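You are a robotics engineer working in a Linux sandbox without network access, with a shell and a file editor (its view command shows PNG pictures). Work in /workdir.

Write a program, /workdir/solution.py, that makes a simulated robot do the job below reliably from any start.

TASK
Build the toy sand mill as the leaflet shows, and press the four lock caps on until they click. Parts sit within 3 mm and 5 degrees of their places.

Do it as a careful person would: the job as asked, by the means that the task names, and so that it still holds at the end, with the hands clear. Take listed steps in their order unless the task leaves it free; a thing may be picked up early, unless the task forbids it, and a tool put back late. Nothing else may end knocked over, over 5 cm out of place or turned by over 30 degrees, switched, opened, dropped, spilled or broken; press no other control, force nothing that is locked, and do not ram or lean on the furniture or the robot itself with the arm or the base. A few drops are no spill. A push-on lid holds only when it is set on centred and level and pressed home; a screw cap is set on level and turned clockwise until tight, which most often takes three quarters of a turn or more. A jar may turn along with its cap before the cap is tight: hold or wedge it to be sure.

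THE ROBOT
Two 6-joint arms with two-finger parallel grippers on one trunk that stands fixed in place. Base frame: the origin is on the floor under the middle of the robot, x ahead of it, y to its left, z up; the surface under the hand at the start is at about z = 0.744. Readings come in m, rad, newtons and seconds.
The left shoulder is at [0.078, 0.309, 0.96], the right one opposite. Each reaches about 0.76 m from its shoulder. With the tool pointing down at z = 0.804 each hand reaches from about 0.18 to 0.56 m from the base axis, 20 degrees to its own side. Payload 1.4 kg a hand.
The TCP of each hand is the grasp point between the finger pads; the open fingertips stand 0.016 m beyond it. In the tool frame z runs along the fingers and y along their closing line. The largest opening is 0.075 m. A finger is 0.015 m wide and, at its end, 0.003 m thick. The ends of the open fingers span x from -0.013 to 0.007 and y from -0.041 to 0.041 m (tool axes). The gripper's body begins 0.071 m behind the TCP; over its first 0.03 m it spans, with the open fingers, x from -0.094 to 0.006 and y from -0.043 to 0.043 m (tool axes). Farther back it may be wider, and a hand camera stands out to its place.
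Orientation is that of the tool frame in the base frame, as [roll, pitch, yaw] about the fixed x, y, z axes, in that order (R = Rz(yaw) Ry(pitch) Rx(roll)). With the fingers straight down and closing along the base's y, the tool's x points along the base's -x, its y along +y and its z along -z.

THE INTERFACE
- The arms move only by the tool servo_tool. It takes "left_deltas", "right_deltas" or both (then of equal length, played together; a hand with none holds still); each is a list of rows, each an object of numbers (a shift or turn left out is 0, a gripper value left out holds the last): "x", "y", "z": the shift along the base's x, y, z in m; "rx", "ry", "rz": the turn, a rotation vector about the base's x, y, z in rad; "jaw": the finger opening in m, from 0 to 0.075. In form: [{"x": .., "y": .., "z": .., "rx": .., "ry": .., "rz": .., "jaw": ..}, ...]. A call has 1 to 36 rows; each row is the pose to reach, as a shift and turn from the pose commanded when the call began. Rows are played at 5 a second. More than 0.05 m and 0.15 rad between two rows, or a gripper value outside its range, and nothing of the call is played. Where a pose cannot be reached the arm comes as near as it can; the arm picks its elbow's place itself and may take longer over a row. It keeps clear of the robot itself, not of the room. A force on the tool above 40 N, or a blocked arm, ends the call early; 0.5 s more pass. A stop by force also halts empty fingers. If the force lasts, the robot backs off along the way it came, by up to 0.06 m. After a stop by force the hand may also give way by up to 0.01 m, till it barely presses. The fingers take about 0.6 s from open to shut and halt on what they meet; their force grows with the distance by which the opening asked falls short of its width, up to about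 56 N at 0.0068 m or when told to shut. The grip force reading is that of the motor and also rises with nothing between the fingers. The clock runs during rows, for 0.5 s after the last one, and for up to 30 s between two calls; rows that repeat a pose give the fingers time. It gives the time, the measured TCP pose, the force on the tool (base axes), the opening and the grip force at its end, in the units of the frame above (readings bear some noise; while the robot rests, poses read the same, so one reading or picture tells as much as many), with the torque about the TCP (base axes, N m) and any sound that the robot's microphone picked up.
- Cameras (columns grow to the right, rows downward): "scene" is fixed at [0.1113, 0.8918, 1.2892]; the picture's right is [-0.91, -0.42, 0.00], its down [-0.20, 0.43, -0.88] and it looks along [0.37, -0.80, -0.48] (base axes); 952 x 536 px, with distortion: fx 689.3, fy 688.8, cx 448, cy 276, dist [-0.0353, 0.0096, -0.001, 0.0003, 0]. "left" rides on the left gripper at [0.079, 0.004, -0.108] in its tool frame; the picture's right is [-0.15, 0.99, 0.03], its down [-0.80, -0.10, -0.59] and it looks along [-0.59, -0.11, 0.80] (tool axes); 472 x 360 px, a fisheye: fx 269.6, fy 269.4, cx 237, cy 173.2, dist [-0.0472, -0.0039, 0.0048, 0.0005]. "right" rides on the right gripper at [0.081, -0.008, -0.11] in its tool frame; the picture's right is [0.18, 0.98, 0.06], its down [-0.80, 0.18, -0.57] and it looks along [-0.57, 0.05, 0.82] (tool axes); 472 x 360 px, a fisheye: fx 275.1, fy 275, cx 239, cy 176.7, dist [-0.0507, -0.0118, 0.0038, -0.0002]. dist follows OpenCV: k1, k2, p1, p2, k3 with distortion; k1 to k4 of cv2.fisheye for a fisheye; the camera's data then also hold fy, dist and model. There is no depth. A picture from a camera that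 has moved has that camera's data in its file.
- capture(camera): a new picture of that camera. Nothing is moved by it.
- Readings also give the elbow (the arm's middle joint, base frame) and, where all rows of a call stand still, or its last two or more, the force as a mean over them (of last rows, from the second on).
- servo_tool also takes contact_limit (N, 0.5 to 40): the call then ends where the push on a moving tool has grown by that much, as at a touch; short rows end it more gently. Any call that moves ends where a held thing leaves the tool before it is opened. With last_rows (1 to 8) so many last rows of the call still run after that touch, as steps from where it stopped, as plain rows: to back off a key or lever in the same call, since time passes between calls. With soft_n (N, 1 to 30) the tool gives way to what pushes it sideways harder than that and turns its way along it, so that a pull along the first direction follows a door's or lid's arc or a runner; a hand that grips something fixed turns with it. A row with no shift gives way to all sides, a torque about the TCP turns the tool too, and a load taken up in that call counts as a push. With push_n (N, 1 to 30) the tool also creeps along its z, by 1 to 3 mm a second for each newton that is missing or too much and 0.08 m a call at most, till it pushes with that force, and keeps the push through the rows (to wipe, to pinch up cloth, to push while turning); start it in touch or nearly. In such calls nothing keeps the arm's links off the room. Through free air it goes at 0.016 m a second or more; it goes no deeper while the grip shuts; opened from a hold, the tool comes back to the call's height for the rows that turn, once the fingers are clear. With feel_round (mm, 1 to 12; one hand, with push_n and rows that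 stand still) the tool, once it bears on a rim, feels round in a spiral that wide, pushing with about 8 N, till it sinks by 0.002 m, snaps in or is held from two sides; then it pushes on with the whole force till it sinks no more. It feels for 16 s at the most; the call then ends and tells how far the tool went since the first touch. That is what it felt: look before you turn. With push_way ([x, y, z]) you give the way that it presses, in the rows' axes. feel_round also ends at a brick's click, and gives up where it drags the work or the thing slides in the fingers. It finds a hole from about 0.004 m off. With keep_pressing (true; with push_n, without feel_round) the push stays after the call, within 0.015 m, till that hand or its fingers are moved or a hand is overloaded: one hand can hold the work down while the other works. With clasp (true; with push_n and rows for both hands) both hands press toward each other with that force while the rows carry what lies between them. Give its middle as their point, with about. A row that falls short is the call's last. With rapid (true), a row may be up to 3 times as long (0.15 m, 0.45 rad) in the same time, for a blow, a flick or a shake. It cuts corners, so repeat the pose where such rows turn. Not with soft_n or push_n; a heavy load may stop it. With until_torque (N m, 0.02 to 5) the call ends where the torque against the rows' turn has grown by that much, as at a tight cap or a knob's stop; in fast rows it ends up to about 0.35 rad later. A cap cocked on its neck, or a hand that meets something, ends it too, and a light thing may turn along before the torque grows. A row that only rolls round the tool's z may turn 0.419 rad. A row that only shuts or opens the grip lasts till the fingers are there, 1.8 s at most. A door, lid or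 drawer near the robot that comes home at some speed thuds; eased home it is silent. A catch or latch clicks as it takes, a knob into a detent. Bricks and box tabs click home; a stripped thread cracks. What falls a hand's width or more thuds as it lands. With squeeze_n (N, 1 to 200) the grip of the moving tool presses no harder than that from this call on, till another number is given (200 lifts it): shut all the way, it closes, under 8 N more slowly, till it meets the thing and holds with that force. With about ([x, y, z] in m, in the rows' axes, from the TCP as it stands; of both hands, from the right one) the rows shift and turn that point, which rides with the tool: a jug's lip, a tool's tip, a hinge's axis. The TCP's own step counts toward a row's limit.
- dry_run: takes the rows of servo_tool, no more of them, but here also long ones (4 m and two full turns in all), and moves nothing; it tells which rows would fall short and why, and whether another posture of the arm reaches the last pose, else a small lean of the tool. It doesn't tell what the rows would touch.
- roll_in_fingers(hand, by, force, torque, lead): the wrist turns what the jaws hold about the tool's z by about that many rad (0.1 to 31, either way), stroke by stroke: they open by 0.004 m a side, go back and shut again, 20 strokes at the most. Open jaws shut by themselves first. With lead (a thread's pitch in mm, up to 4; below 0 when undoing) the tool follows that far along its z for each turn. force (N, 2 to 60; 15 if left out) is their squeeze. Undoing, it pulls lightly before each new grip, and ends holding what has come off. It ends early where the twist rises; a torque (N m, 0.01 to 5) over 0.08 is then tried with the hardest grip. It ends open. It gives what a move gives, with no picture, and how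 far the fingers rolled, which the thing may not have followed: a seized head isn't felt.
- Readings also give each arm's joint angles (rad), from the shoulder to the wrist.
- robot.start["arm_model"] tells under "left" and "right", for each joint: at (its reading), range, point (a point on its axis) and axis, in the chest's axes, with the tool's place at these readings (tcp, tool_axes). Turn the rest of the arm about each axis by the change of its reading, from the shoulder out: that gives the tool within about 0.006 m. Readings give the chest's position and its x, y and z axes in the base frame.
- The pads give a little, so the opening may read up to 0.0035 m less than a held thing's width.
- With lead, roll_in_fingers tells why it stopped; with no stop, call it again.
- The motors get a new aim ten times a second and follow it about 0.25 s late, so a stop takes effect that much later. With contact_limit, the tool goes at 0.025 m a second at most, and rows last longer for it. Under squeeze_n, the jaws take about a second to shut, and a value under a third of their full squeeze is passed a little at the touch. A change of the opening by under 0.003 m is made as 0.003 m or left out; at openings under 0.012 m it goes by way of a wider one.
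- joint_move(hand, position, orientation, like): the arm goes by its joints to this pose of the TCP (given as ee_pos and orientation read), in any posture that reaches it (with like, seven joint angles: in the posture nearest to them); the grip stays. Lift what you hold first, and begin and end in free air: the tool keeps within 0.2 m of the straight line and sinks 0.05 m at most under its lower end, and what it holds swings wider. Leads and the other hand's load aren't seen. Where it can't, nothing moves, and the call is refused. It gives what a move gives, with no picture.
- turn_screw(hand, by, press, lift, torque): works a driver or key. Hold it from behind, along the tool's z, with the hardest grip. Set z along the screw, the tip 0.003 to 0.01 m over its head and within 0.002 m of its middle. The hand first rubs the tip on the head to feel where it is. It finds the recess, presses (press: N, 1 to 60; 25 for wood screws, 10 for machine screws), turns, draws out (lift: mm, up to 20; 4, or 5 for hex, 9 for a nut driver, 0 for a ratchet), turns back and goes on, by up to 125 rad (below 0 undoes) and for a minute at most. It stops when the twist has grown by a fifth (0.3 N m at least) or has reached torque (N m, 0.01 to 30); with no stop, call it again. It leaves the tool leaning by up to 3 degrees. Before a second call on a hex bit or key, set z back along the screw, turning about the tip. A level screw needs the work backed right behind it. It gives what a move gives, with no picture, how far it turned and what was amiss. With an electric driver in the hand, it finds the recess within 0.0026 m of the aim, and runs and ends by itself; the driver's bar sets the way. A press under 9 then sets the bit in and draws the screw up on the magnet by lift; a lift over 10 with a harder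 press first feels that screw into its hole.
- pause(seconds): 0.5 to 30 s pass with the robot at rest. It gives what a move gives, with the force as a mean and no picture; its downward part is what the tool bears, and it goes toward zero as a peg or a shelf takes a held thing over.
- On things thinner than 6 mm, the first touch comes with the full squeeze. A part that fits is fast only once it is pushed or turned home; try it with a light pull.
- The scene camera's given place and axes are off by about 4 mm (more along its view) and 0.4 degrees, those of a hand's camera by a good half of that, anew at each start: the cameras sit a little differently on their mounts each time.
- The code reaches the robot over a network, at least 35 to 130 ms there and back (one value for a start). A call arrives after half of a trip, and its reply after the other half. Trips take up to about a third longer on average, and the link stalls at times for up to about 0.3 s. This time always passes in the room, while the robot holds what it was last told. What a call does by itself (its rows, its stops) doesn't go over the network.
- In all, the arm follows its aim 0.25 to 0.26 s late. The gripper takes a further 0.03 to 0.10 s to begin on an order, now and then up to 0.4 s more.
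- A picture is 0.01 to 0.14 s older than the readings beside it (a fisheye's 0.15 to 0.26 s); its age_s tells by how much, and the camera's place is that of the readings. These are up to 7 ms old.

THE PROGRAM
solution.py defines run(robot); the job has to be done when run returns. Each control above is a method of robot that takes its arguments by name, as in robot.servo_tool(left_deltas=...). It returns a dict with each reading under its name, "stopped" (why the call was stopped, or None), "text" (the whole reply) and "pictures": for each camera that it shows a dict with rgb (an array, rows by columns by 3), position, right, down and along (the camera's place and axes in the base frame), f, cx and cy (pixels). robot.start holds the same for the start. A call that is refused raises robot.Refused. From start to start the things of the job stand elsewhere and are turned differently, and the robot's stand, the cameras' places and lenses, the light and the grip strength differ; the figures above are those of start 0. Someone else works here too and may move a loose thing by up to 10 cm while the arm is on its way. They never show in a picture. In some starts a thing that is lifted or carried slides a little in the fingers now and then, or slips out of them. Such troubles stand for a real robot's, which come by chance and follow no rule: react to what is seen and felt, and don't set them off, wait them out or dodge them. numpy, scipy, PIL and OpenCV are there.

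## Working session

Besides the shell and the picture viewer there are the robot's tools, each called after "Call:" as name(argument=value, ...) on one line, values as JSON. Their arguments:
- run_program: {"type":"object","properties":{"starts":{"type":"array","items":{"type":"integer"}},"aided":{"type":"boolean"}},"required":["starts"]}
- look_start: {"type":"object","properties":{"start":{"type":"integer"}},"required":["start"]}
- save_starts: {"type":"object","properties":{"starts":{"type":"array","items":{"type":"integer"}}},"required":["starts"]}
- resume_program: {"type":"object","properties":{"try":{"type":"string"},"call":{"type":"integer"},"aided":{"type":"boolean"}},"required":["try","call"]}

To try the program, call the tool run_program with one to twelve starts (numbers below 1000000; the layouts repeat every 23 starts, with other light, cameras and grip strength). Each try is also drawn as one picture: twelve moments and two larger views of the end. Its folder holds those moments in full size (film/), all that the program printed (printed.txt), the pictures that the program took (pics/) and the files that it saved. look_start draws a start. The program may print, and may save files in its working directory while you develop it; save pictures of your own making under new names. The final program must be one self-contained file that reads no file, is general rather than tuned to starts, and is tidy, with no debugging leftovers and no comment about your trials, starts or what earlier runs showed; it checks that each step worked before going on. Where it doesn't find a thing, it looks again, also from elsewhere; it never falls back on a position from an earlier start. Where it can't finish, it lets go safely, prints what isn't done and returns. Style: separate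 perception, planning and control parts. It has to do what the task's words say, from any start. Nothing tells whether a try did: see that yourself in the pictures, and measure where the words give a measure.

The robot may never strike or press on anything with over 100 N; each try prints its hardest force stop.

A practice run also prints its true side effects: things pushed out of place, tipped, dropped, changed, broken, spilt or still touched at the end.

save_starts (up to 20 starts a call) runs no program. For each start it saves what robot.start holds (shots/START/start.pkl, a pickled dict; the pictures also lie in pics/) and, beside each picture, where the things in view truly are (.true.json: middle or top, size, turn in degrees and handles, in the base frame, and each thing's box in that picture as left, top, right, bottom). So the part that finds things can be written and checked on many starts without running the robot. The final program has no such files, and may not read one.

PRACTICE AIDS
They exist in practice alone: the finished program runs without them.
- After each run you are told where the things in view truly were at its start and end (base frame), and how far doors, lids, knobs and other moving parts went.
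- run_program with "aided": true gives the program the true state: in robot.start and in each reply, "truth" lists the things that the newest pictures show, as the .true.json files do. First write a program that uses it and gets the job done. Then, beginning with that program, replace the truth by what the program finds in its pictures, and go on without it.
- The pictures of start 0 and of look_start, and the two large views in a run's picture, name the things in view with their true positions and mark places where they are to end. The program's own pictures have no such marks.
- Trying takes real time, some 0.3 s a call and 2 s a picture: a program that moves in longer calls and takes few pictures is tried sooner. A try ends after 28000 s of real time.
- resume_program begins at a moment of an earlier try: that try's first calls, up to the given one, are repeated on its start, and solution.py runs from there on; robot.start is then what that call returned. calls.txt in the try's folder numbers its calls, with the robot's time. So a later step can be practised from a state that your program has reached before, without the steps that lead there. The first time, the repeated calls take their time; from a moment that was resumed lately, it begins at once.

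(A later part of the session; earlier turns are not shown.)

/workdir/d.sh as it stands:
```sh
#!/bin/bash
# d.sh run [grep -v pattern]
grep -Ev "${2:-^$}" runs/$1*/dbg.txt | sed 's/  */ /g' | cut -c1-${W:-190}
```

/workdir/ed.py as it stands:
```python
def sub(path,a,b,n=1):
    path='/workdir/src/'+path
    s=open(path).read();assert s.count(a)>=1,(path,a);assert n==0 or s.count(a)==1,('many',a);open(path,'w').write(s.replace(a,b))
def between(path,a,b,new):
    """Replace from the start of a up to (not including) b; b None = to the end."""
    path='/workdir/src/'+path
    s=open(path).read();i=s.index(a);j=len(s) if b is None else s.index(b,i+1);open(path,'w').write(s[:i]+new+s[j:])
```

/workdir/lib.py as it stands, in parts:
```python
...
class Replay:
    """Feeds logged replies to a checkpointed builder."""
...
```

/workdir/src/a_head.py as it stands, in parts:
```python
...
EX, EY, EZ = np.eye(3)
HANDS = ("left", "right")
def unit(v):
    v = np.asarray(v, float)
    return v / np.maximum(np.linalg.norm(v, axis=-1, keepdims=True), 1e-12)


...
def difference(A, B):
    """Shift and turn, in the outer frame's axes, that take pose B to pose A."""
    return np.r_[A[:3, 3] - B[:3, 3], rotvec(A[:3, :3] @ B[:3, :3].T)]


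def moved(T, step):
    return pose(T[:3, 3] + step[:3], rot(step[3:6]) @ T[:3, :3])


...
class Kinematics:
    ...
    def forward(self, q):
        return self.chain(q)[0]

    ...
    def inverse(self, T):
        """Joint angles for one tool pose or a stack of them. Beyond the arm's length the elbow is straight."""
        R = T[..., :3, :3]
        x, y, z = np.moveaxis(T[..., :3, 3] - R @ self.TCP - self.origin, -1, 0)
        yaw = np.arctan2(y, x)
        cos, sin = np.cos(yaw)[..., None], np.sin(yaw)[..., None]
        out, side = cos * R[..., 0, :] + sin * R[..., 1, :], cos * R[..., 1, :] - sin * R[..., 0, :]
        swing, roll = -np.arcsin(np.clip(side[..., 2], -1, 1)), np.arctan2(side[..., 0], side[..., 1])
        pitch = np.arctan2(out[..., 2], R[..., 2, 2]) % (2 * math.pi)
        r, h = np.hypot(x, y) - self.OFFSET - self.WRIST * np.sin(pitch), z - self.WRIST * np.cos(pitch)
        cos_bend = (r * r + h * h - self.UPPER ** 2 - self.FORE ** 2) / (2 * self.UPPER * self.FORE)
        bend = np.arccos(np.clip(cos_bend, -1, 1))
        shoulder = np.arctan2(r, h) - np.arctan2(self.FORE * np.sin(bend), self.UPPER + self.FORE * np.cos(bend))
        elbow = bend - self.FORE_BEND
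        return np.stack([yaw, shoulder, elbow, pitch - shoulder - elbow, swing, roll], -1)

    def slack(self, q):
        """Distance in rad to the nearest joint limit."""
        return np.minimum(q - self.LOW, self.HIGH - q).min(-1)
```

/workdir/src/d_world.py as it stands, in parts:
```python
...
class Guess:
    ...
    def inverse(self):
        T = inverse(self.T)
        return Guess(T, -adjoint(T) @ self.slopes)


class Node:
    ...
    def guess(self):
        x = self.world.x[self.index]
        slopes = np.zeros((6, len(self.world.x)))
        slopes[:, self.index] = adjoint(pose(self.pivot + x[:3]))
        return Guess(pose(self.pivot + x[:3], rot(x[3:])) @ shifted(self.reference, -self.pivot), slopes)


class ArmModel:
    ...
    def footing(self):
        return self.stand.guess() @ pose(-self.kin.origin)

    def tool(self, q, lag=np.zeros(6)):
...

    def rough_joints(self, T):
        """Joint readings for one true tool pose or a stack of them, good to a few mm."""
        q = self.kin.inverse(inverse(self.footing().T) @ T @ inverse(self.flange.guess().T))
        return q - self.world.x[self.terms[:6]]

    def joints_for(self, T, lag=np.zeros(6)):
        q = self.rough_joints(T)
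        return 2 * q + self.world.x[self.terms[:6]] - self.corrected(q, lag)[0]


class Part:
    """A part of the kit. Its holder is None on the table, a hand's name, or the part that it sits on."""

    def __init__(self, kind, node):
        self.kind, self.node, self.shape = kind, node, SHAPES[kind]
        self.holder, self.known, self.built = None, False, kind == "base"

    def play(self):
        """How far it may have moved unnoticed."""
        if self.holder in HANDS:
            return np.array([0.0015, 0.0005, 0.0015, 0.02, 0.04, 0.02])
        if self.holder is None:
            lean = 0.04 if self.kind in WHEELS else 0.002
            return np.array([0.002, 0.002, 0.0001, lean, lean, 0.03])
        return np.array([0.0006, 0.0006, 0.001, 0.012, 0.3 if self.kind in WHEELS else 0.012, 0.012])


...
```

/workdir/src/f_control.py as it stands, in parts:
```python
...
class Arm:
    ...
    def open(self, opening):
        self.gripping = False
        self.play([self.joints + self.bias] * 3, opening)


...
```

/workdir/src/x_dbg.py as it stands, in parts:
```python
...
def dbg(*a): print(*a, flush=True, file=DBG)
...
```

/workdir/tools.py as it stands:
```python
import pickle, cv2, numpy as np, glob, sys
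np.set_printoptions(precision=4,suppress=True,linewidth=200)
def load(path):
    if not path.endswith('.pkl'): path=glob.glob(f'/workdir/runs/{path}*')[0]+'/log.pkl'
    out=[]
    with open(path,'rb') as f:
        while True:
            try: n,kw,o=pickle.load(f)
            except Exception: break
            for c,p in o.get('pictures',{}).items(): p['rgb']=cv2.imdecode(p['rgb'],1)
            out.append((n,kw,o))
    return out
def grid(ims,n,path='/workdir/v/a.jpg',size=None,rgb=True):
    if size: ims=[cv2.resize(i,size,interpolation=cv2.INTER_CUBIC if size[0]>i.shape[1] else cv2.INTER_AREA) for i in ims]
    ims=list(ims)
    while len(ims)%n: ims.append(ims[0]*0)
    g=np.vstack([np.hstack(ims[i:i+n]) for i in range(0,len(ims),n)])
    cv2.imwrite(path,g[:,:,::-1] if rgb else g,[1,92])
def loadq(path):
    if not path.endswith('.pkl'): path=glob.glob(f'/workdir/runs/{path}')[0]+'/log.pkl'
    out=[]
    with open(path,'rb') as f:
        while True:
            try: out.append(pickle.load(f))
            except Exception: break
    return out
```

View /workdir/v/a.jpg

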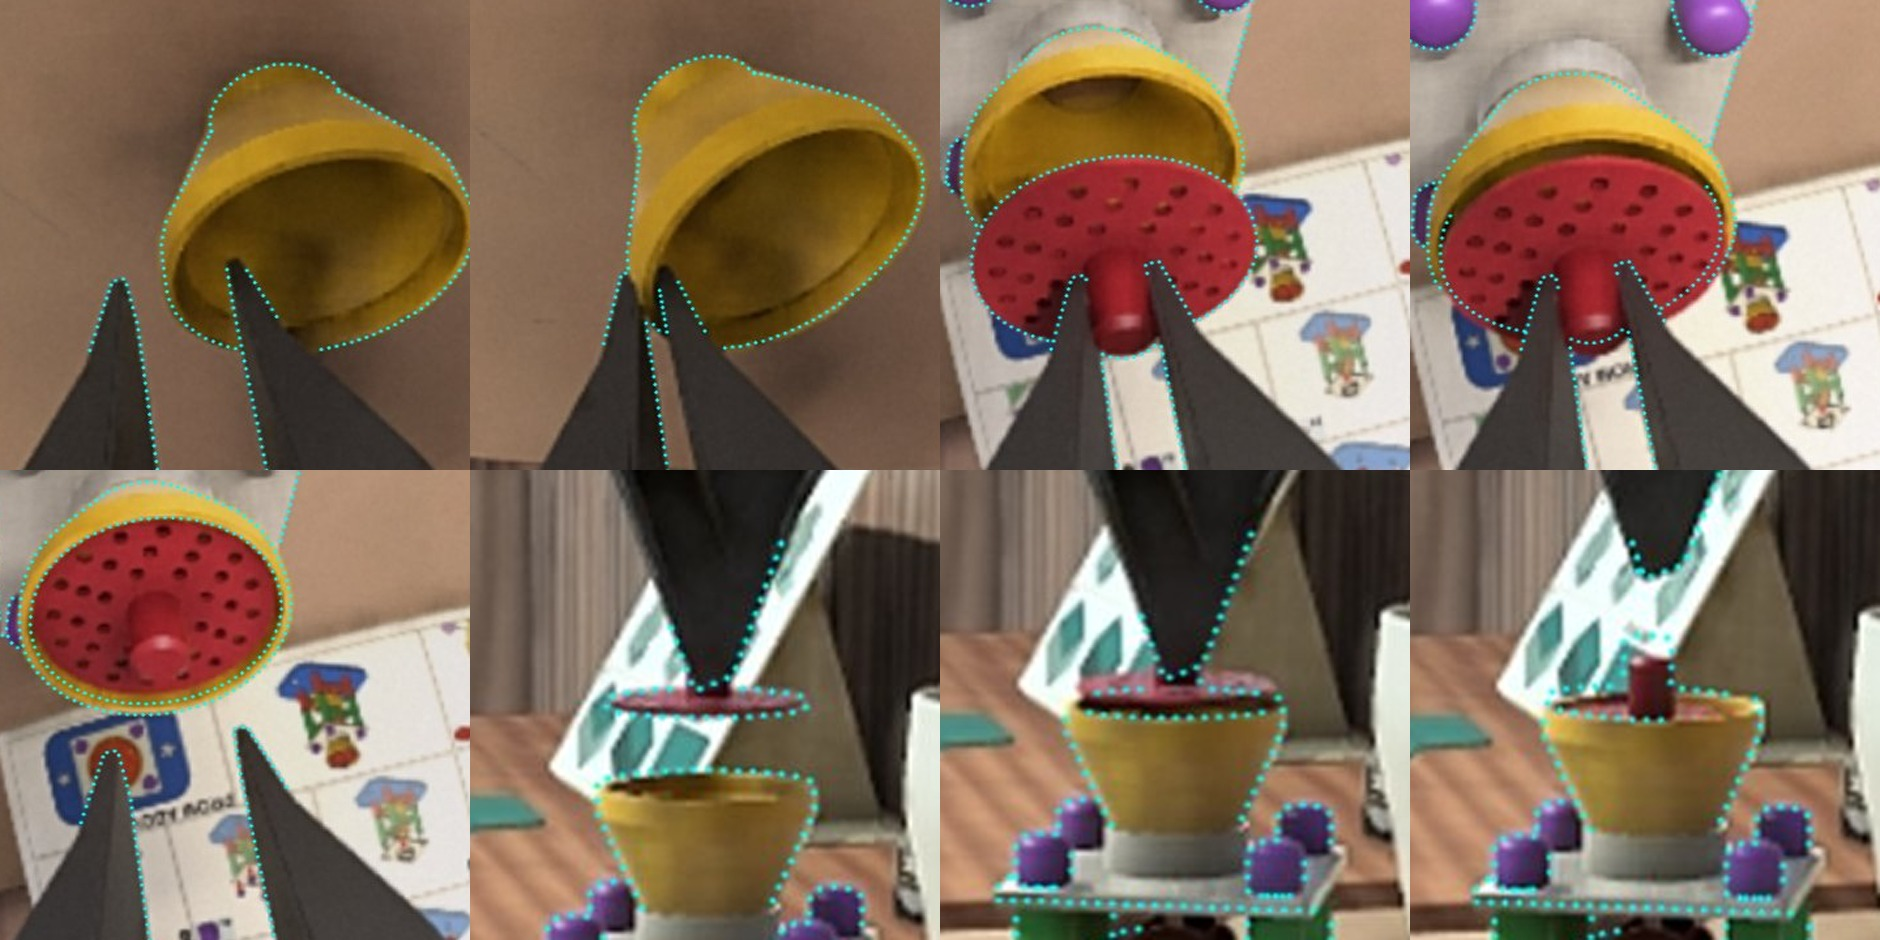

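```bash
cd /workdir && cat > st.py <<'E'
import re,glob,sys,collections,numpy as np
S=collections.defaultdict(list)
for f in glob.glob(f'runs/{sys.argv[1]}*/dbg.txt'):
    for l in open(f):
        m=re.match(r'\s+pic (\d+) (\w+) (.*)',l)
        if m:
            for k,n,s in re.findall(r'(\w+) (\d+)/([\d.]+)',m[3]):
                if int(n)>=10: S[k,'scene' if m[2]=='scene' else 'hand'].append((float(s),f.split('/')[1][4:],int(m[1]),int(n)))
for k in sorted(S):
    v=sorted(S[k]);print(k,len(v),np.percentile([a[0] for a in v],[2,10,50]).round(2),' '.join('%.2f(%s:%d n%d)'%(a[0],a[1][5:],a[2],a[3]) for a in v[:5]))
E
python3 st.py 009; ./d.sh 009_start6 'pic' | grep -B14 -A3 "small paddle wheel doesn" | cut -c1-150; grep -h "in hand" runs/009*/dbg.txt | awk '{print}' | sed 's/  */ /g' | sort -t'[' -k2 | awk -F'[][]' '{split($2,a," "); m=0; for(i=1;i<=3;i++){if(a[i]>m)m=a[i]; if(-a[i]>m)m=-a[i]}; if(m>2.5)print}'
```

```text
('base', 'hand') 281 [0.88 0.95 1.  ] 0.63(4:86 n34) 0.74(6:54 n62) 0.85(2:40 n124) 0.86(2:42 n123) 0.86(6:50 n47)
('base', 'scene') 316 [0.96 0.97 1.  ] 0.94(2:84 n69) 0.94(2:98 n69) 0.95(4:47 n66) 0.95(4:49 n66) 0.96(2:27 n79)
('big', 'hand') 48 [0.68 0.73 0.92] 0.57(3:38 n154) 0.69(3:42 n151) 0.71(6:37 n181) 0.72(3:35 n176) 0.72(3:44 n141)
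('big', 'scene') 24 [0.67 0.69 0.84] 0.67(6:43 n39) 0.67(6:45 n49) 0.68(7:41 n29) 0.70(3:41 n50) 0.70(7:39 n45)
('cap', 'hand') 117 [0.69 0.91 1.  ] 0.55(2:165 n38) 0.63(2:172 n38) 0.68(2:166 n34) 0.70(2:171 n33) 0.75(2:177 n40)
('cap', 'scene') 28 [0.61 0.66 1.  ] 0.58(2:174 n12) 0.64(2:169 n14) 0.64(2:176 n14) 0.67(3:112 n10) 0.75(2:178 n12)
('deck', 'hand') 113 [0.73 0.86 0.99] 0.60(4:96 n177) 0.72(2:134 n188) 0.73(2:132 n186) 0.73(9:106 n172) 0.75(4:98 n177)
('deck', 'scene') 101 [0.74 0.77 0.87] 0.73(7:143 n29) 0.74(3:198 n43) 0.74(7:81 n32) 0.74(7:141 n29) 0.75(3:92 n40)
('hopper', 'hand') 142 [0.57 0.68 0.79] 0.55(7:130 n106) 0.56(7:152 n68) 0.57(7:154 n65) 0.57(7:168 n63) 0.58(7:158 n67)
('hopper', 'scene') 102 [0.65 0.78 0.9 ] 0.58(6:189 n45) 0.64(3:252 n50) 0.65(3:180 n48) 0.73(3:222 n49) 0.75(6:159 n44)
('short', 'hand') 201 [0.68 0.76 0.95] 0.56(2:85 n22) 0.65(2:18 n96) 0.65(2:20 n94) 0.66(2:22 n93) 0.68(2:71 n89)
('short', 'scene') 146 [0.8  0.88 0.96] 0.62(2:41 n26) 0.78(2:21 n37) 0.78(7:49 n63) 0.80(7:51 n61) 0.82(6:17 n43)
('sieve', 'hand') 18 [0.64 0.67 0.91] 0.64(7:176 n87) 0.65(7:162 n85) 0.68(7:163 n82) 0.84(7:160 n74) 0.86(7:158 n85)
('sieve', 'scene') 14 [0. 0. 0.] 0.00(7:151 n25) 0.00(7:157 n25) 0.00(7:161 n27) 0.00(7:165 n26) 0.00(7:167 n27)
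('small', 'hand') 49 [0.84 0.91 0.96] 0.72(6:79 n117) 0.85(9:94 n150) 0.87(3:68 n150) 0.87(7:72 n111) 0.87(9:88 n189)
('small', 'scene') 27 [0.57 0.63 0.88] 0.56(6:77 n45) 0.57(7:69 n38) 0.59(7:71 n22) 0.65(7:73 n22) 0.70(4:91 n23)
('tall', 'hand') 236 [0.73 0.86 0.95] 0.00(2:168 n30) 0.00(2:175 n32) 0.00(4:112 n50) 0.00(9:126 n11) 0.72(4:110 n32)
('tall', 'scene') 196 [0.82 0.88 0.96] 0.72(2:180 n42) 0.79(4:113 n89) 0.81(3:128 n48) 0.81(7:47 n32) 0.82(3:92 n57)
MOVE small left tilt 20 width 33 final cost 2.2 [249.1 325.6 777.6] -> [380.9 48.2 872.4] call 148 wall 302 cpu 16
 seen [ 0.1 0.3 -3.2 4. 7.9 -7.5]
 settle [-0.6 0.2 -0.7 4.5 5.3 -5.5]
 gap 32.3 of 32.8
 in hand [-0.2 0.2 -0.2 -8.7 11. -1.4] gap 32.3
 settle [-0.4 -0.8 -0.5 -0.6 -3.5 1.9]
 settle [-0.5 -1.2 0. -1.2 -5. 0.3]
 settle [-0.4 -1. 0. 0.7 -5.6 0.7]
 settle [ 0.2 -0.1 -0.4 6.8 -9.3 1. ]
 seen [ 0.6 0.7 -0. 5.5 -11. 4. ]
 in [-0.1 -0.7 -0.5 8.8 3.8 0.3] [ 1.3 -0.7 1.3]
 push 3 [ 0.1 -0.7 -0.4 9.2 3.2 1.3] [-0.4 -0.7 0.2]
 RESULT [ -0.4 1.9 1.7 -98. -63.2 18.6] [2.8 1.7]
 TRUTH [ 0. 0. 119.1] z [ 88.6 150.6] yaw 0.0 tilt 15 base [0.378, 0.051, 0.762] -69.0
SETBACK the small paddle wheel doesn't sit right
MOVE small left tilt 20 width 33 final cost 3.3 [380.4 50.2 874.4] -> [380.7 48.2 872.4] call 175 wall 360 cpu 18
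 seen [-1.7 -1.1 -0.9 -5.9 -7.2 -4.8]
 settle [-2. -0.9 0.2 -5. -8. -5.1]
 in hand [ -0.5 -0.3 4.8 22.9 -53. -4. ] gap 13.3
 in hand [ -2.5 0.6 -5. -13.7 4.5 8. ] gap 8.7
 in hand [ -4.1 0.3 -1.6 -3.9 -9.7 -13.9] gap 18.4
 in hand [ -5.2 -1.4 0.3 28.4 -13.2 39.3] gap 17.6
 in hand [ 2.5 -14.1 4.1 238.6 -8.2 -76.6] gap 4.7
 in hand [ 2.9 -1.7 0.5 20.9 8. -18.1] gap 0.7
 in hand [ 3.5 -0.2 -4. 3.7 22. -10.6] gap 18.4
 in hand [ 3.9 -2.7 -0. 43.3 60.5 -19.2] gap 1.7
 in hand [ 4.1 -2.9 0.5 41.7 43.6 -19.5] gap 1.7
 in hand [ 4.7 -0.3 -3.3 2.8 -21. -4.9] gap 16.7
 in hand [ 4.8 -2.5 1.1 34. 36. -19.2] gap 1.7
 in hand [ 6.9 -2.5 -4.3 -51.9 -4.1 -117.2] gap 18.5
```

```bash
cd /workdir && ./d.sh 009_start2 'settle|pic' | awk '/MOVE cap/{f=1} f' | head -60 | cut -c1-170; grep -h "SETBACK" runs/009*/dbg.txt | sort | uniq -c
```

```text
MOVE cap left tilt 20 width 19 final cost 0.4 [389.7 29.4 737.3] -> [476.7 133.8 896. ] call 332 wall 673 cpu 30
 seen [ 1.2 -0.8 -2.2 0.5 1.2 6.8]
 gap 17.0 of 18.5
 in hand [ -0.4 -0.1 -0.4 -3.2 -21. -3.4] gap 17.0
 seen [ -1.2 0.5 0.5 13.9 5.5 -30.7]
 seen [ 0.3 0. 0.7 11.4 8.1 -33.5]
 in [ -0.4 0.2 -5. 7.2 1.6 -32.4] [-3. 1.7 1.9]
 push 6 [ 0.5 -0.3 -1. 7. -1.9 -33.8] [1.6 0.2 3.7]
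 push 14 [ 0.7 -0.5 -0.2 6.8 -2. -33.8] [ 2.6 -1.2 6.5]
 !! 358 ['heard: snap']
 push 22 [ 0.6 -0.6 1.6 5.6 -1.9 -34.1] [-1.4 0.6 3.5]
 push 30 [ 0.6 -0.8 2. 5. -3.5 -34.2] [-1.1 0.6 8.6]
 push 36 [ 0.6 -0.7 2.2 4.6 -4.8 -34.2] [-0.6 0.5 9.3]
 RESULT [-0.2 0.1 -0.5 -6.4 -3.2 32.8] [0.5 0.4]
 TRUTH [-39. -34.1 162.8] z [155. 170.6] yaw -32.0 tilt 0 base [0.532, 0.128, 0.748] -51.0
MOVE cap left tilt 30 width 19 final cost 0.9 [365.2 65.5 737. ] -> [579.6 115. 895.4] call 364 wall 776 cpu 34
 seen [ 0.3 -0.3 -2.3 0.7 1.1 1.5]
 gap 17.0 of 18.5
 in hand [ -0.2 0. -0.2 -0. -41.5 -0.2] gap 17.0
 !! 374 ['heard: thud', 'stopped in row 10 (left hand): the held thing left the tool; the commanded pose is now the measured one']
SETBACK stopped in row 10 (left hand): the held thing left the tool; the commanded pose is now the measured one
 searched [('cap', True, array([ 583.6, -178.4, 736.9]), np.float64(1.0))]
MOVE cap left tilt 30 width 19 final cost 1.2 [ 516.3 -101.2 736.9] -> [579.7 114.7 895.3] call 378 wall 799 cpu 37
 seen [ 0.5 -2. 1.6 -2.1 -2.2 -7.3]
 gap 17.0 of 18.5
 in hand [ 0. 0. 0.4 -0. -12.1 0.5] gap 17.0
 !! 389 ['stopped in row 13 (left hand): the held thing left the tool; the commanded pose is now the measured one']
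SETBACK stopped in row 13 (left hand): the held thing left the tool; the commanded pose is now the measured one
 searched [('cap', True, array([359.3, 13.4, 736.9]), np.float64(1.0))]
MOVE cap left tilt 30 width 19 final cost 1.0 [359.3 13.4 736.9] -> [579.6 114.6 895.3] call 396 wall 829 cpu 40
 seen [ 0.1 -0.4 -1. -2.7 2. 11.2]
 gap 17.2 of 18.5
 in hand [ 2. -1.1 -0.8 16.9 -41.9 -9.4] gap 17.2
SETBACK the lock cap or its seat has shifted
MOVE cap left tilt 28 width 18 relay cost 3.2 [572.5 113.6 933.1] -> [440. 280. 736.9] call 408 wall 857 cpu 43
MOVE cap left tilt 30 width 19 final cost 1.0 [439.8 283.8 736.9] -> [579.6 114.3 895.3] call 414 wall 877 cpu 45
 seen [ 0.3 0.8 -0.7 -2.1 -1. 4.6]
 gap 16.7 of 18.5
 in hand [ 4.7 -0.3 -3.3 2.8 -21. -4.9] gap 16.7
 regain tall
 seen [10.9 -3.7 -0.3 57. 16.4 27.1]
 regain cap
SETBACK the lock cap isn't where it was
 !! 442 ['heard: thud']
 searched [('cap', True, array([660. , 25.6, 737. ]), np.float64(1.0))]
NOT DONE
END wall 1000 cpu 51
      1 SETBACK stopped in row 10 (left hand): the held thing left the tool; the commanded pose is now the measured one
      1 SETBACK stopped in row 13 (left hand): the held thing left the tool; the commanded pose is now the measured one
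      1 SETBACK the hopper sieve doesn't sit right
      1 SETBACK the hopper sieve isn't where it was
      1 SETBACK the lock cap doesn't sit right
      1 SETBACK the lock cap isn't where it was
      1 SETBACK the lock cap or its seat has shifted
     19 SETBACK the sand hopper doesn't sit right
      1 SETBACK the short side frame doesn't sit right
      1 SETBACK the short side frame has moved
      1 SETBACK the short side frame or its seat has shifted
      1 SETBACK the small paddle wheel doesn't sit right
      1 SETBACK the tall side frame doesn't sit right
      1 SETBACK the tall side frame has moved
      2 SETBACK the tall side frame isn't where it was
      1 SETBACK the tall side frame or its seat has shifted
```

```bash
cd /workdir && for r in runs/00[789]*; do echo $r; grep -A9 "MOVE cap" $r/dbg.txt | grep -E "MOVE|in hand" | sed 's/  */ /g' | cut -c1-60 | paste - - ; done; cat t22.py; python3 t22.py 009_start2 368 376 374 | cut -c1-200
```

```text
runs/007_start0
runs/008_start3
runs/008_start6
MOVE cap left tilt 20 width 18 final cost 0.9 [247.2 -84.7 7	 in hand [ -0.6 -0.1 -0.3 5.9 -16.4 -3.9] gap 17.2
MOVE cap left tilt 20 width 18 final cost 1.0 [266.3 12.2 75	MOVE cap left tilt 30 width 18 final cost 1.0 [ 405. -160.4 
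 in hand [-0.2 -0. -0.1 0. -3.8 -0.4] gap 16.8	MOVE cap right tilt 20 width 18 final cost 0.9 [420.7 -88.1 
 in hand [0. 0. 0. 0. 0. 0.] gap 0.0	
runs/009_start2
MOVE cap left tilt 20 width 19 final cost 0.4 [389.7 29.4 73	 in hand [ -0.4 -0.1 -0.4 -3.2 -21. -3.4] gap 17.0
MOVE cap left tilt 30 width 19 final cost 0.9 [365.2 65.5 73	 in hand [ -0.2 0. -0.2 -0. -41.5 -0.2] gap 17.0
MOVE cap left tilt 30 width 19 final cost 1.2 [ 516.3 -101.2	 in hand [ 0. 0. 0.4 -0. -12.1 0.5] gap 17.0
MOVE cap left tilt 30 width 19 final cost 1.0 [359.3 13.4 73	 in hand [ 2. -1.1 -0.8 16.9 -41.9 -9.4] gap 17.2
MOVE cap left tilt 28 width 18 relay cost 3.2 [572.5 113.6 9	MOVE cap left tilt 30 width 19 final cost 1.0 [439.8 283.8 7
 in hand [ 4.7 -0.3 -3.3 2.8 -21. -4.9] gap 16.7	
runs/009_start3
MOVE cap left tilt 20 width 19 final cost 0.7 [292.5 -2.9 75	MOVE cap left tilt 30 width 19 final cost 1.0 [ 305.9 -235.3
MOVE cap left tilt 10 width 19 final cost 1.0 [261.6 87.4 75	 in hand [ 0.2 0. -0.4 2.2 -0.3 0.5] gap 17.2
MOVE cap left tilt 38 width 19 final cost 1.7 [ 272.9 -291.9	
runs/009_start4
MOVE cap left tilt 30 width 18 final cost 0.6 [279.1 -29.6 7	 in hand [ 0.3 0. -0.1 6.5 -20.9 -2.8] gap 17.1
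runs/009_start6
MOVE cap left tilt 20 width 18 final cost 0.6 [249.1 -85.2 7	 in hand [ -0.4 -0. -0.4 1.9 -13.6 -0.4] gap 17.2
MOVE cap left tilt 20 width 18 final cost 0.7 [268.2 11.8 75	 in hand [ 0.4 0. -0.2 2.6 -8.7 -0.3] gap 16.8
MOVE cap right tilt 20 width 18 final cost 0.7 [422.6 -88.7 	 in hand [-0.1 -0.1 -0.3 3.3 -0.9 -2. ] gap 16.8
MOVE cap right tilt 20 width 18 final cost 0.5 [ 407. -161. 	 in hand [ 0.4 -0.1 -0.6 -0.3 -14.1 1.3] gap 16.8
runs/009_start7
MOVE cap left tilt 20 width 18 final cost 0.6 [312.9 61.6 74	 in hand [-0.5 -0. -0.2 3.7 -7.2 0.2] gap 16.4
MOVE cap left tilt 20 width 18 final cost 0.7 [426.4 -50.3 7	 in hand [ -0.3 0.1 -0.5 0.1 -11.1 -0.6] gap 16.7
MOVE cap left tilt 10 width 18 final cost 0.8 [295.7 161.9 7	 in hand [ 0.4 0.1 -0. -5. -7.2 0.5] gap 16.4
MOVE cap left tilt 38 width 18 final cost 1.7 [616.2 19.3 74	 in hand [ -0.5 -0.1 -0.1 -1.6 -41.5 -1.4] gap 16.1
runs/009_start9
MOVE cap left tilt 30 width 18 final cost 0.8 [305.4 -21.9 7	MOVE cap left tilt 30 width 18 final cost 2.6 [543. 99.4 894
 in hand [ 1.6 0. 0.6 1.6 -9.6 -0.8] gap 16.2	
from lib import *
L=loadq(sys.argv[1]);K={h:Kinematics(h,L[0][2]) for h in HANDS}
for i in range(int(sys.argv[2]),int(sys.argv[3])):
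    n,kw,o=L[i]
    if n=='capture': continue
    h='left' if 'left_deltas' in kw else 'right'
    print(i,len(kw.get(h+'_deltas',[])),o['time'],K[h].joints(o),o[h+'_ee_pos'],o[h+'_finger_gap'],o[h+'_grip_force'],o[h+'_force'])
    if str(i) in sys.argv[4:]:
        for r in kw[h+'_deltas']: print('    ',np.array(list(r.values())))
369 4 582.5 [-0.6646  0.4818  2.2778 -0.1934 -0.0305 -0.1224] [0.3617, 0.0632, 0.7635] 0.0389 0.1 [-1.0, 0.5, 1.9]
370 5 584.1 [-0.6639  0.4798  2.278  -0.1936 -0.0288 -0.1218] [0.362, 0.063, 0.7642] 0.017 54.8 [-0.1, -0.7, 0.2]
371 7 586.1 [-0.6605  0.3792  2.2491 -0.0654 -0.0281 -0.1204] [0.3638, 0.0632, 0.7961] 0.017 54.4 [0.5, -0.5, -2.4]
374 36 589.4 [-0.6611  0.1093  2.0081  0.4363 -0.0284 -0.1187] [0.3646, 0.0624, 0.9221] 0.0 41.8 [0.5, 0.7, -2.1]
     [-0.0001  0.0007 -0.0008  0.0083 -0.0008  0.0136]
     [ 0.0012 -0.0003  0.005   0.0044 -0.0055  0.0134]
     [ 0.0011 -0.0002  0.0111  0.0043 -0.0055  0.0134]
     [ 0.0007  0.0001  0.0223  0.0043 -0.0056  0.0134]
     [ 0.0001  0.0006  0.0426  0.0041 -0.0058  0.0134]
     [-0.0005  0.001   0.0629  0.004  -0.006   0.0134]
     [-0.0011  0.0015  0.0832  0.0039 -0.0061  0.0134]
     [-0.0018  0.002   0.1034  0.0038 -0.0062  0.0134]
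     [-0.0025  0.0026  0.1235  0.0037 -0.0063  0.0134]
     [-0.0032  0.0031  0.1437  0.0037 -0.0064  0.0134]
     [-0.0039  0.0037  0.1638  0.0036 -0.0064  0.0134]
     [-0.0047  0.0043  0.1838  0.0036 -0.0065  0.0134]
     [-0.0055  0.0049  0.2038  0.0036 -0.0065  0.0134]
     [-0.004   0.0038  0.2076  0.0309  0.0283  0.0133]
     [-0.0041  0.0038  0.2275  0.031   0.0284  0.0133]
     [ 0.0074  0.0038  0.2276  0.0411  0.0444 -0.0156]
     [ 0.0191  0.0043  0.227   0.0545  0.0568 -0.0331]
     [ 0.0308  0.0054  0.2258  0.0666  0.0694 -0.0508]
     [ 0.0424  0.0069  0.2239  0.0775  0.0821 -0.0685]
     [ 0.0538  0.009   0.2214  0.0872  0.0948 -0.0862]
     [ 0.0651  0.0117  0.2183  0.0957  0.1075 -0.104 ]
     [ 0.0761  0.0148  0.2145  0.1029  0.1202 -0.1218]
     [ 0.0868  0.0185  0.2102  0.1089  0.1327 -0.1396]
     [ 0.0971  0.0227  0.2053  0.1136  0.145  -0.1573]
     [ 0.1071  0.0274  0.1999  0.1171  0.1571 -0.1751]
     [ 0.1166  0.0326  0.1939  0.1195  0.1689 -0.1927]
     [ 0.1256  0.0384  0.1874  0.1206  0.1804 -0.2103]
     [ 0.1341  0.0445  0.1804  0.1205  0.1914 -0.2278]
     [ 0.1419  0.0512  0.173   0.1193  0.202  -0.2452]
     [ 0.1492  0.0582  0.1652  0.117   0.212  -0.2624]
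     [ 0.1557  0.0656  0.157   0.1136  0.2216 -0.2794]
     [ 0.1615  0.0734  0.1484  0.1091  0.2304 -0.2963]
     [ 0.1758  0.0691  0.1351  0.1045  0.1987 -0.2955]
     [ 0.1824  0.0671  0.1201  0.1045  0.199  -0.2955]
     [ 0.1887  0.0652  0.1043  0.1046  0.1992 -0.2955]
     [ 0.1974  0.0626  0.1288  0.0937  0.1246 -0.2933]
375 3 590.6 [-0.6595  0.1095  2.0109  0.435  -0.027  -0.119 ] [0.3644, 0.0631, 0.9211] 0.0111 0.0 [-0.8, 0.2, -1.0]grep: runs/007_start0/dbg.txt: No such file or directory
```

```bash
cd /workdir && ./d.sh 009_start2 'settle' | grep -A8 "call 364 " ; ./d.sh 009_start2 'settle' | grep -A8 "call 378 "; ./d.sh 009_start2 'settle' | grep -A8 "call 332 "
```

```text
MOVE cap left tilt 30 width 19 final cost 0.9 [365.2 65.5 737. ] -> [579.6 115. 895.4] call 364 wall 776 cpu 34
 pic 150 left cap 33/1.00
 pic 151 left cap 38/1.00
 seen [ 0.3 -0.3 -2.3 0.7 1.1 1.5]
 gap 17.0 of 18.5
 pic 152 left cap 29/1.00
 pic 153 scene cap 9/1.00
 in hand [ -0.2 0. -0.2 -0. -41.5 -0.2] gap 17.0
 !! 374 ['heard: thud', 'stopped in row 10 (left hand): the held thing left the tool; the commanded pose is now the measured one']
MOVE cap left tilt 30 width 19 final cost 1.2 [ 516.3 -101.2 736.9] -> [579.7 114.7 895.3] call 378 wall 799 cpu 37
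 pic 156 left cap 33/1.00
 pic 157 left cap 38/1.00
 seen [ 0.5 -2. 1.6 -2.1 -2.2 -7.3]
 gap 17.0 of 18.5
 pic 158 left cap 21/1.00
 pic 159 scene cap 8/0.88
 in hand [ 0. 0. 0.4 -0. -12.1 0.5] gap 17.0
 !! 389 ['stopped in row 13 (left hand): the held thing left the tool; the commanded pose is now the measured one']
MOVE cap left tilt 20 width 19 final cost 0.4 [389.7 29.4 737.3] -> [476.7 133.8 896. ] call 332 wall 673 cpu 30
 pic 138 left cap 31/1.00
 pic 139 left cap 38/1.00
 seen [ 1.2 -0.8 -2.2 0.5 1.2 6.8]
 gap 17.0 of 18.5
 pic 140 left cap 30/0.97
 pic 141 scene cap 10/0.90
 in hand [ -0.4 -0.1 -0.4 -3.2 -21. -3.4] gap 17.0
 pic 142 left cap 31/0.81 base 86/1.00 tall 88/0.99
```

```bash
cd /workdir && python3 -c "
from tools import *
L=loadq('009_start2');last=None
for i,(n,kw,o) in enumerate(L):
    if n in('capture','start') and kw.get('camera','scene')=='scene':
        c=[(t['centre'],t['tilt']) for t in o['truth'] if t['name']=='lock cap']
        if c!=last: print(i,c)
        last=c
"; ls runs/009_start2
```

```text
0 [([0.666, -0.074, 0.744], 0), ([0.521, -0.096, 0.744], 0), ([0.394, 0.033, 0.744], 0), ([0.369, 0.069, 0.744], 0)]
220 [([0.666, -0.074, 0.744], 0), ([0.521, -0.096, 0.744], 0)]
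224 [([0.666, -0.074, 0.744], 0), ([0.521, -0.096, 0.744], 0), ([0.394, 0.033, 0.744], 0), ([0.369, 0.069, 0.744], 0)]
344 [([0.666, -0.074, 0.744], 0), ([0.521, -0.096, 0.744], 0), ([0.395, 0.033, 0.775], 0), ([0.369, 0.069, 0.744], 0)]
347 [([0.666, -0.074, 0.744], 0), ([0.521, -0.096, 0.744], 0), ([0.484, 0.14, 0.936], 1), ([0.369, 0.069, 0.744], 0)]
351 [([0.666, -0.074, 0.744], 0), ([0.521, -0.096, 0.744], 0), ([0.481, 0.136, 0.914], 2), ([0.369, 0.069, 0.744], 0)]
354 [([0.666, -0.074, 0.744], 0), ([0.521, -0.096, 0.744], 0), ([0.48, 0.137, 0.913], 3), ([0.369, 0.069, 0.744], 0)]
364 [([0.666, -0.074, 0.744], 0), ([0.521, -0.096, 0.744], 0), ([0.48, 0.137, 0.902], 0), ([0.369, 0.069, 0.744], 0)]
373 [([0.666, -0.074, 0.744], 0), ([0.521, -0.096, 0.744], 0), ([0.48, 0.137, 0.902], 0), ([0.37, 0.069, 0.775], 0)]
378 [([0.666, -0.074, 0.744], 0), ([0.521, -0.096, 0.744], 0), ([0.48, 0.137, 0.902], 0), ([0.584, -0.17, 0.745], 90)]
388 [([0.666, -0.074, 0.744], 0), ([0.52, -0.096, 0.772], 0), ([0.48, 0.137, 0.902], 0), ([0.584, -0.17, 0.745], 90)]
393 [([0.666, -0.074, 0.744], 0), ([0.362, 0.019, 0.745], 90), ([0.48, 0.137, 0.902], 0), ([0.584, -0.17, 0.745], 90)]
404 [([0.666, -0.074, 0.744], 0), ([0.362, 0.022, 0.775], 90), ([0.48, 0.137, 0.902], 0), ([0.584, -0.17, 0.745], 90)]
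408 [([0.666, -0.074, 0.744], 0), ([0.576, 0.117, 0.94], 91), ([0.48, 0.137, 0.902], 0), ([0.584, -0.17, 0.745], 90)]
422 [([0.666, -0.074, 0.744], 0), ([0.439, 0.289, 0.774], 89), ([0.481, 0.137, 0.902], 0), ([0.584, -0.17, 0.745], 90)]
426 [([0.666, -0.074, 0.744], 0), ([0.58, 0.118, 0.933], 91), ([0.48, 0.136, 0.902], 0), ([0.584, -0.17, 0.745], 90)]
433 [([0.666, -0.074, 0.744], 0), ([0.572, 0.121, 0.906], 94), ([0.482, 0.135, 0.903], 1), ([0.584, -0.17, 0.745], 90)]
439 [([0.666, -0.074, 0.744], 0), ([0.58, 0.115, 0.905], 94), ([0.492, 0.131, 0.91], 5), ([0.584, -0.17, 0.745], 90)]
447 [([0.666, -0.074, 0.744], 0), ([0.664, 0.031, 0.744], 0), ([0.48, 0.137, 0.902], 0), ([0.584, -0.17, 0.745], 90)]
calls.txt
ck
dbg.txt
film
film.png
log.pkl
o
pics
printed.txt
solution.py
```

```bash
cd /workdir && cp -r src bak/src_009 && cat > p.py <<'E'
from ed import *
# --- kinematics
sub('a_head.py','''Beyond the arm's length the elbow is straight."""''','''Beyond reach the elbow is at its limit."""''')
sub('a_head.py','bend = np.arccos(np.clip(cos_bend, -1, 1))','bend = np.arccos(np.clip(cos_bend, -1, math.cos(self.LOW[2] + self.FORE_BEND)))')
sub('a_head.py','''        return np.minimum(q - self.LOW, self.HIGH - q).min(-1)
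''','''        return np.minimum(q - self.LOW, self.HIGH - q).min(-1)

    def nearest(self, T, margin=0.05):
        """Joint angles that put the tool at this pose, leaning it as little as the joints' limits ask for."""
        side = unit(np.cross(EZ, T[:3, 3] - self.origin))
        q, lean = self.inverse(T), 0.0
        for step in (0.03, 0.001) if self.slack(q) < margin else ():
            leans = np.array(sorted(lean + step * np.arange(-30, 31), key=abs))
            poses = np.tile(T, (len(leans), 1, 1))
            poses[:, :3, :3] = Rotation.from_rotvec(np.outer(leans, side)).as_matrix() @ T[:3, :3]
            options = self.inverse(poses)
            best = np.minimum(self.slack(options), margin).argmax()
            q, lean = options[best], leans[best]
        return np.clip(q, self.LOW, self.HIGH)
''')
between('d_world.py','    def rough_joints(self, T):','class Part:','''    def rough_joints(self, T):
        """Joint readings for one true tool pose or a stack of them, good to a few mm."""
        q = self.kin.inverse(inverse(self.footing().T) @ T @ inverse(self.flange.guess().T))
        return q - self.world.x[self.terms[:6]]

    def joints_for(self, T, lag=np.zeros(6)):
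        """Joint readings for a true tool pose, or for the nearest one that the arm reaches."""
        q = self.kin.nearest(T)
        for _ in range(3):
            q = self.kin.nearest(moved(T, difference(self.kin.forward(q), self.tool(q, lag).T)))
        return q


''')
E
python3 p.py; cat > t23.py <<'E'
from lib import *
for run,call in (('009_start2',364),('009_start7',303),('009_start6',343)):
  R=Replay(run,call);w=R.w
  for h in HANDS:
    a=w.arms[h];print(run,h,'offsets',(w.x[a.terms[:6]]*1000))
    rng=np.random.default_rng(0);E=[];t=time.time()
    for i in range(200):
        q=rng.uniform([-1,0.2,0.3,-0.6,-.4,-1],[1,1.3,[2.2,0.6][i%2],1.3,.4,1]);T=a.tool(q).T
        q2=a.joints_for(T);d=difference(a.tool(q2).T,T);E.append((q[2],np.linalg.norm(d[:3])*1000,np.linalg.norm(d[3:])*1000,a.rough_joints(T)[2]-q[2]))
    E=np.array(E);np.set_printoptions(precision=2)
    for lo,hi in((0.3,0.41),(0.41,0.5),(0.5,0.7),(0.7,3)): m=(E[:,0]>lo)&(E[:,0]<hi);print('   ',lo,hi,np.abs(E[m,1:]).max(0))
    print((time.time()-t)/200)
E
python3 t23.py
```

```text
009_start2 left offsets [  0.6  17.5 -21.   60.   12.9  75.6]
    0.3 0.41 [ 0.99 82.29  0.08]
    0.41 0.5 [0.04 0.15 0.  ]
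    0.5 0.7 [0.01 0.03 0.  ]
    0.7 3 [0.01 0.03 0.  ]
0.002395312786102295
009_start2 right offsets [ -4.61   8.56  -4.36  52.25  -3.98 -18.27]
    0.3 0.41 [ 0.61 91.99  0.06]
    0.41 0.5 [0.01 0.02 0.  ]
    0.5 0.7 [0. 0. 0.]
    0.7 3 [0. 0. 0.]
0.0024358606338500976
009_start7 left offsets [15.2  6.7  2.4 30.9 48.3 14.8]
    0.3 0.41 [ 0.66 57.04  0.06]
    0.41 0.5 [0.01 0.03 0.  ]
    0.5 0.7 [0.   0.01 0.  ]
    0.7 3 [0.   0.01 0.  ]
0.0032048988342285156
009_start7 right offsets [  3.46   4.08   3.68 -17.88   5.29  -3.9 ]
    0.3 0.41 [ 0.64 82.    0.05]
    0.41 0.5 [0. 0. 0.]
    0.5 0.7 [0. 0. 0.]
    0.7 3 [0. 0. 0.]
0.002366197109222412
009_start6 left offsets [-11.5   2.5  15.8  26.1 -31.2   0.8]
    0.3 0.41 [ 0.76 74.87  0.04]
    0.41 0.5 [0.03 0.02 0.01]
    0.5 0.7 [0.   0.   0.01]
    0.7 3 [0.   0.   0.01]
0.002524571418762207
009_start6 right offsets [ -4.75  10.29  12.09 -28.13 -21.09 -46.53]
    0.3 0.41 [ 0.72 82.    0.05]
    0.41 0.5 [0.   0.02 0.  ]
    0.5 0.7 [0. 0. 0.]
    0.7 3 [0.   0.01 0.  ]
0.002478926181793213
```

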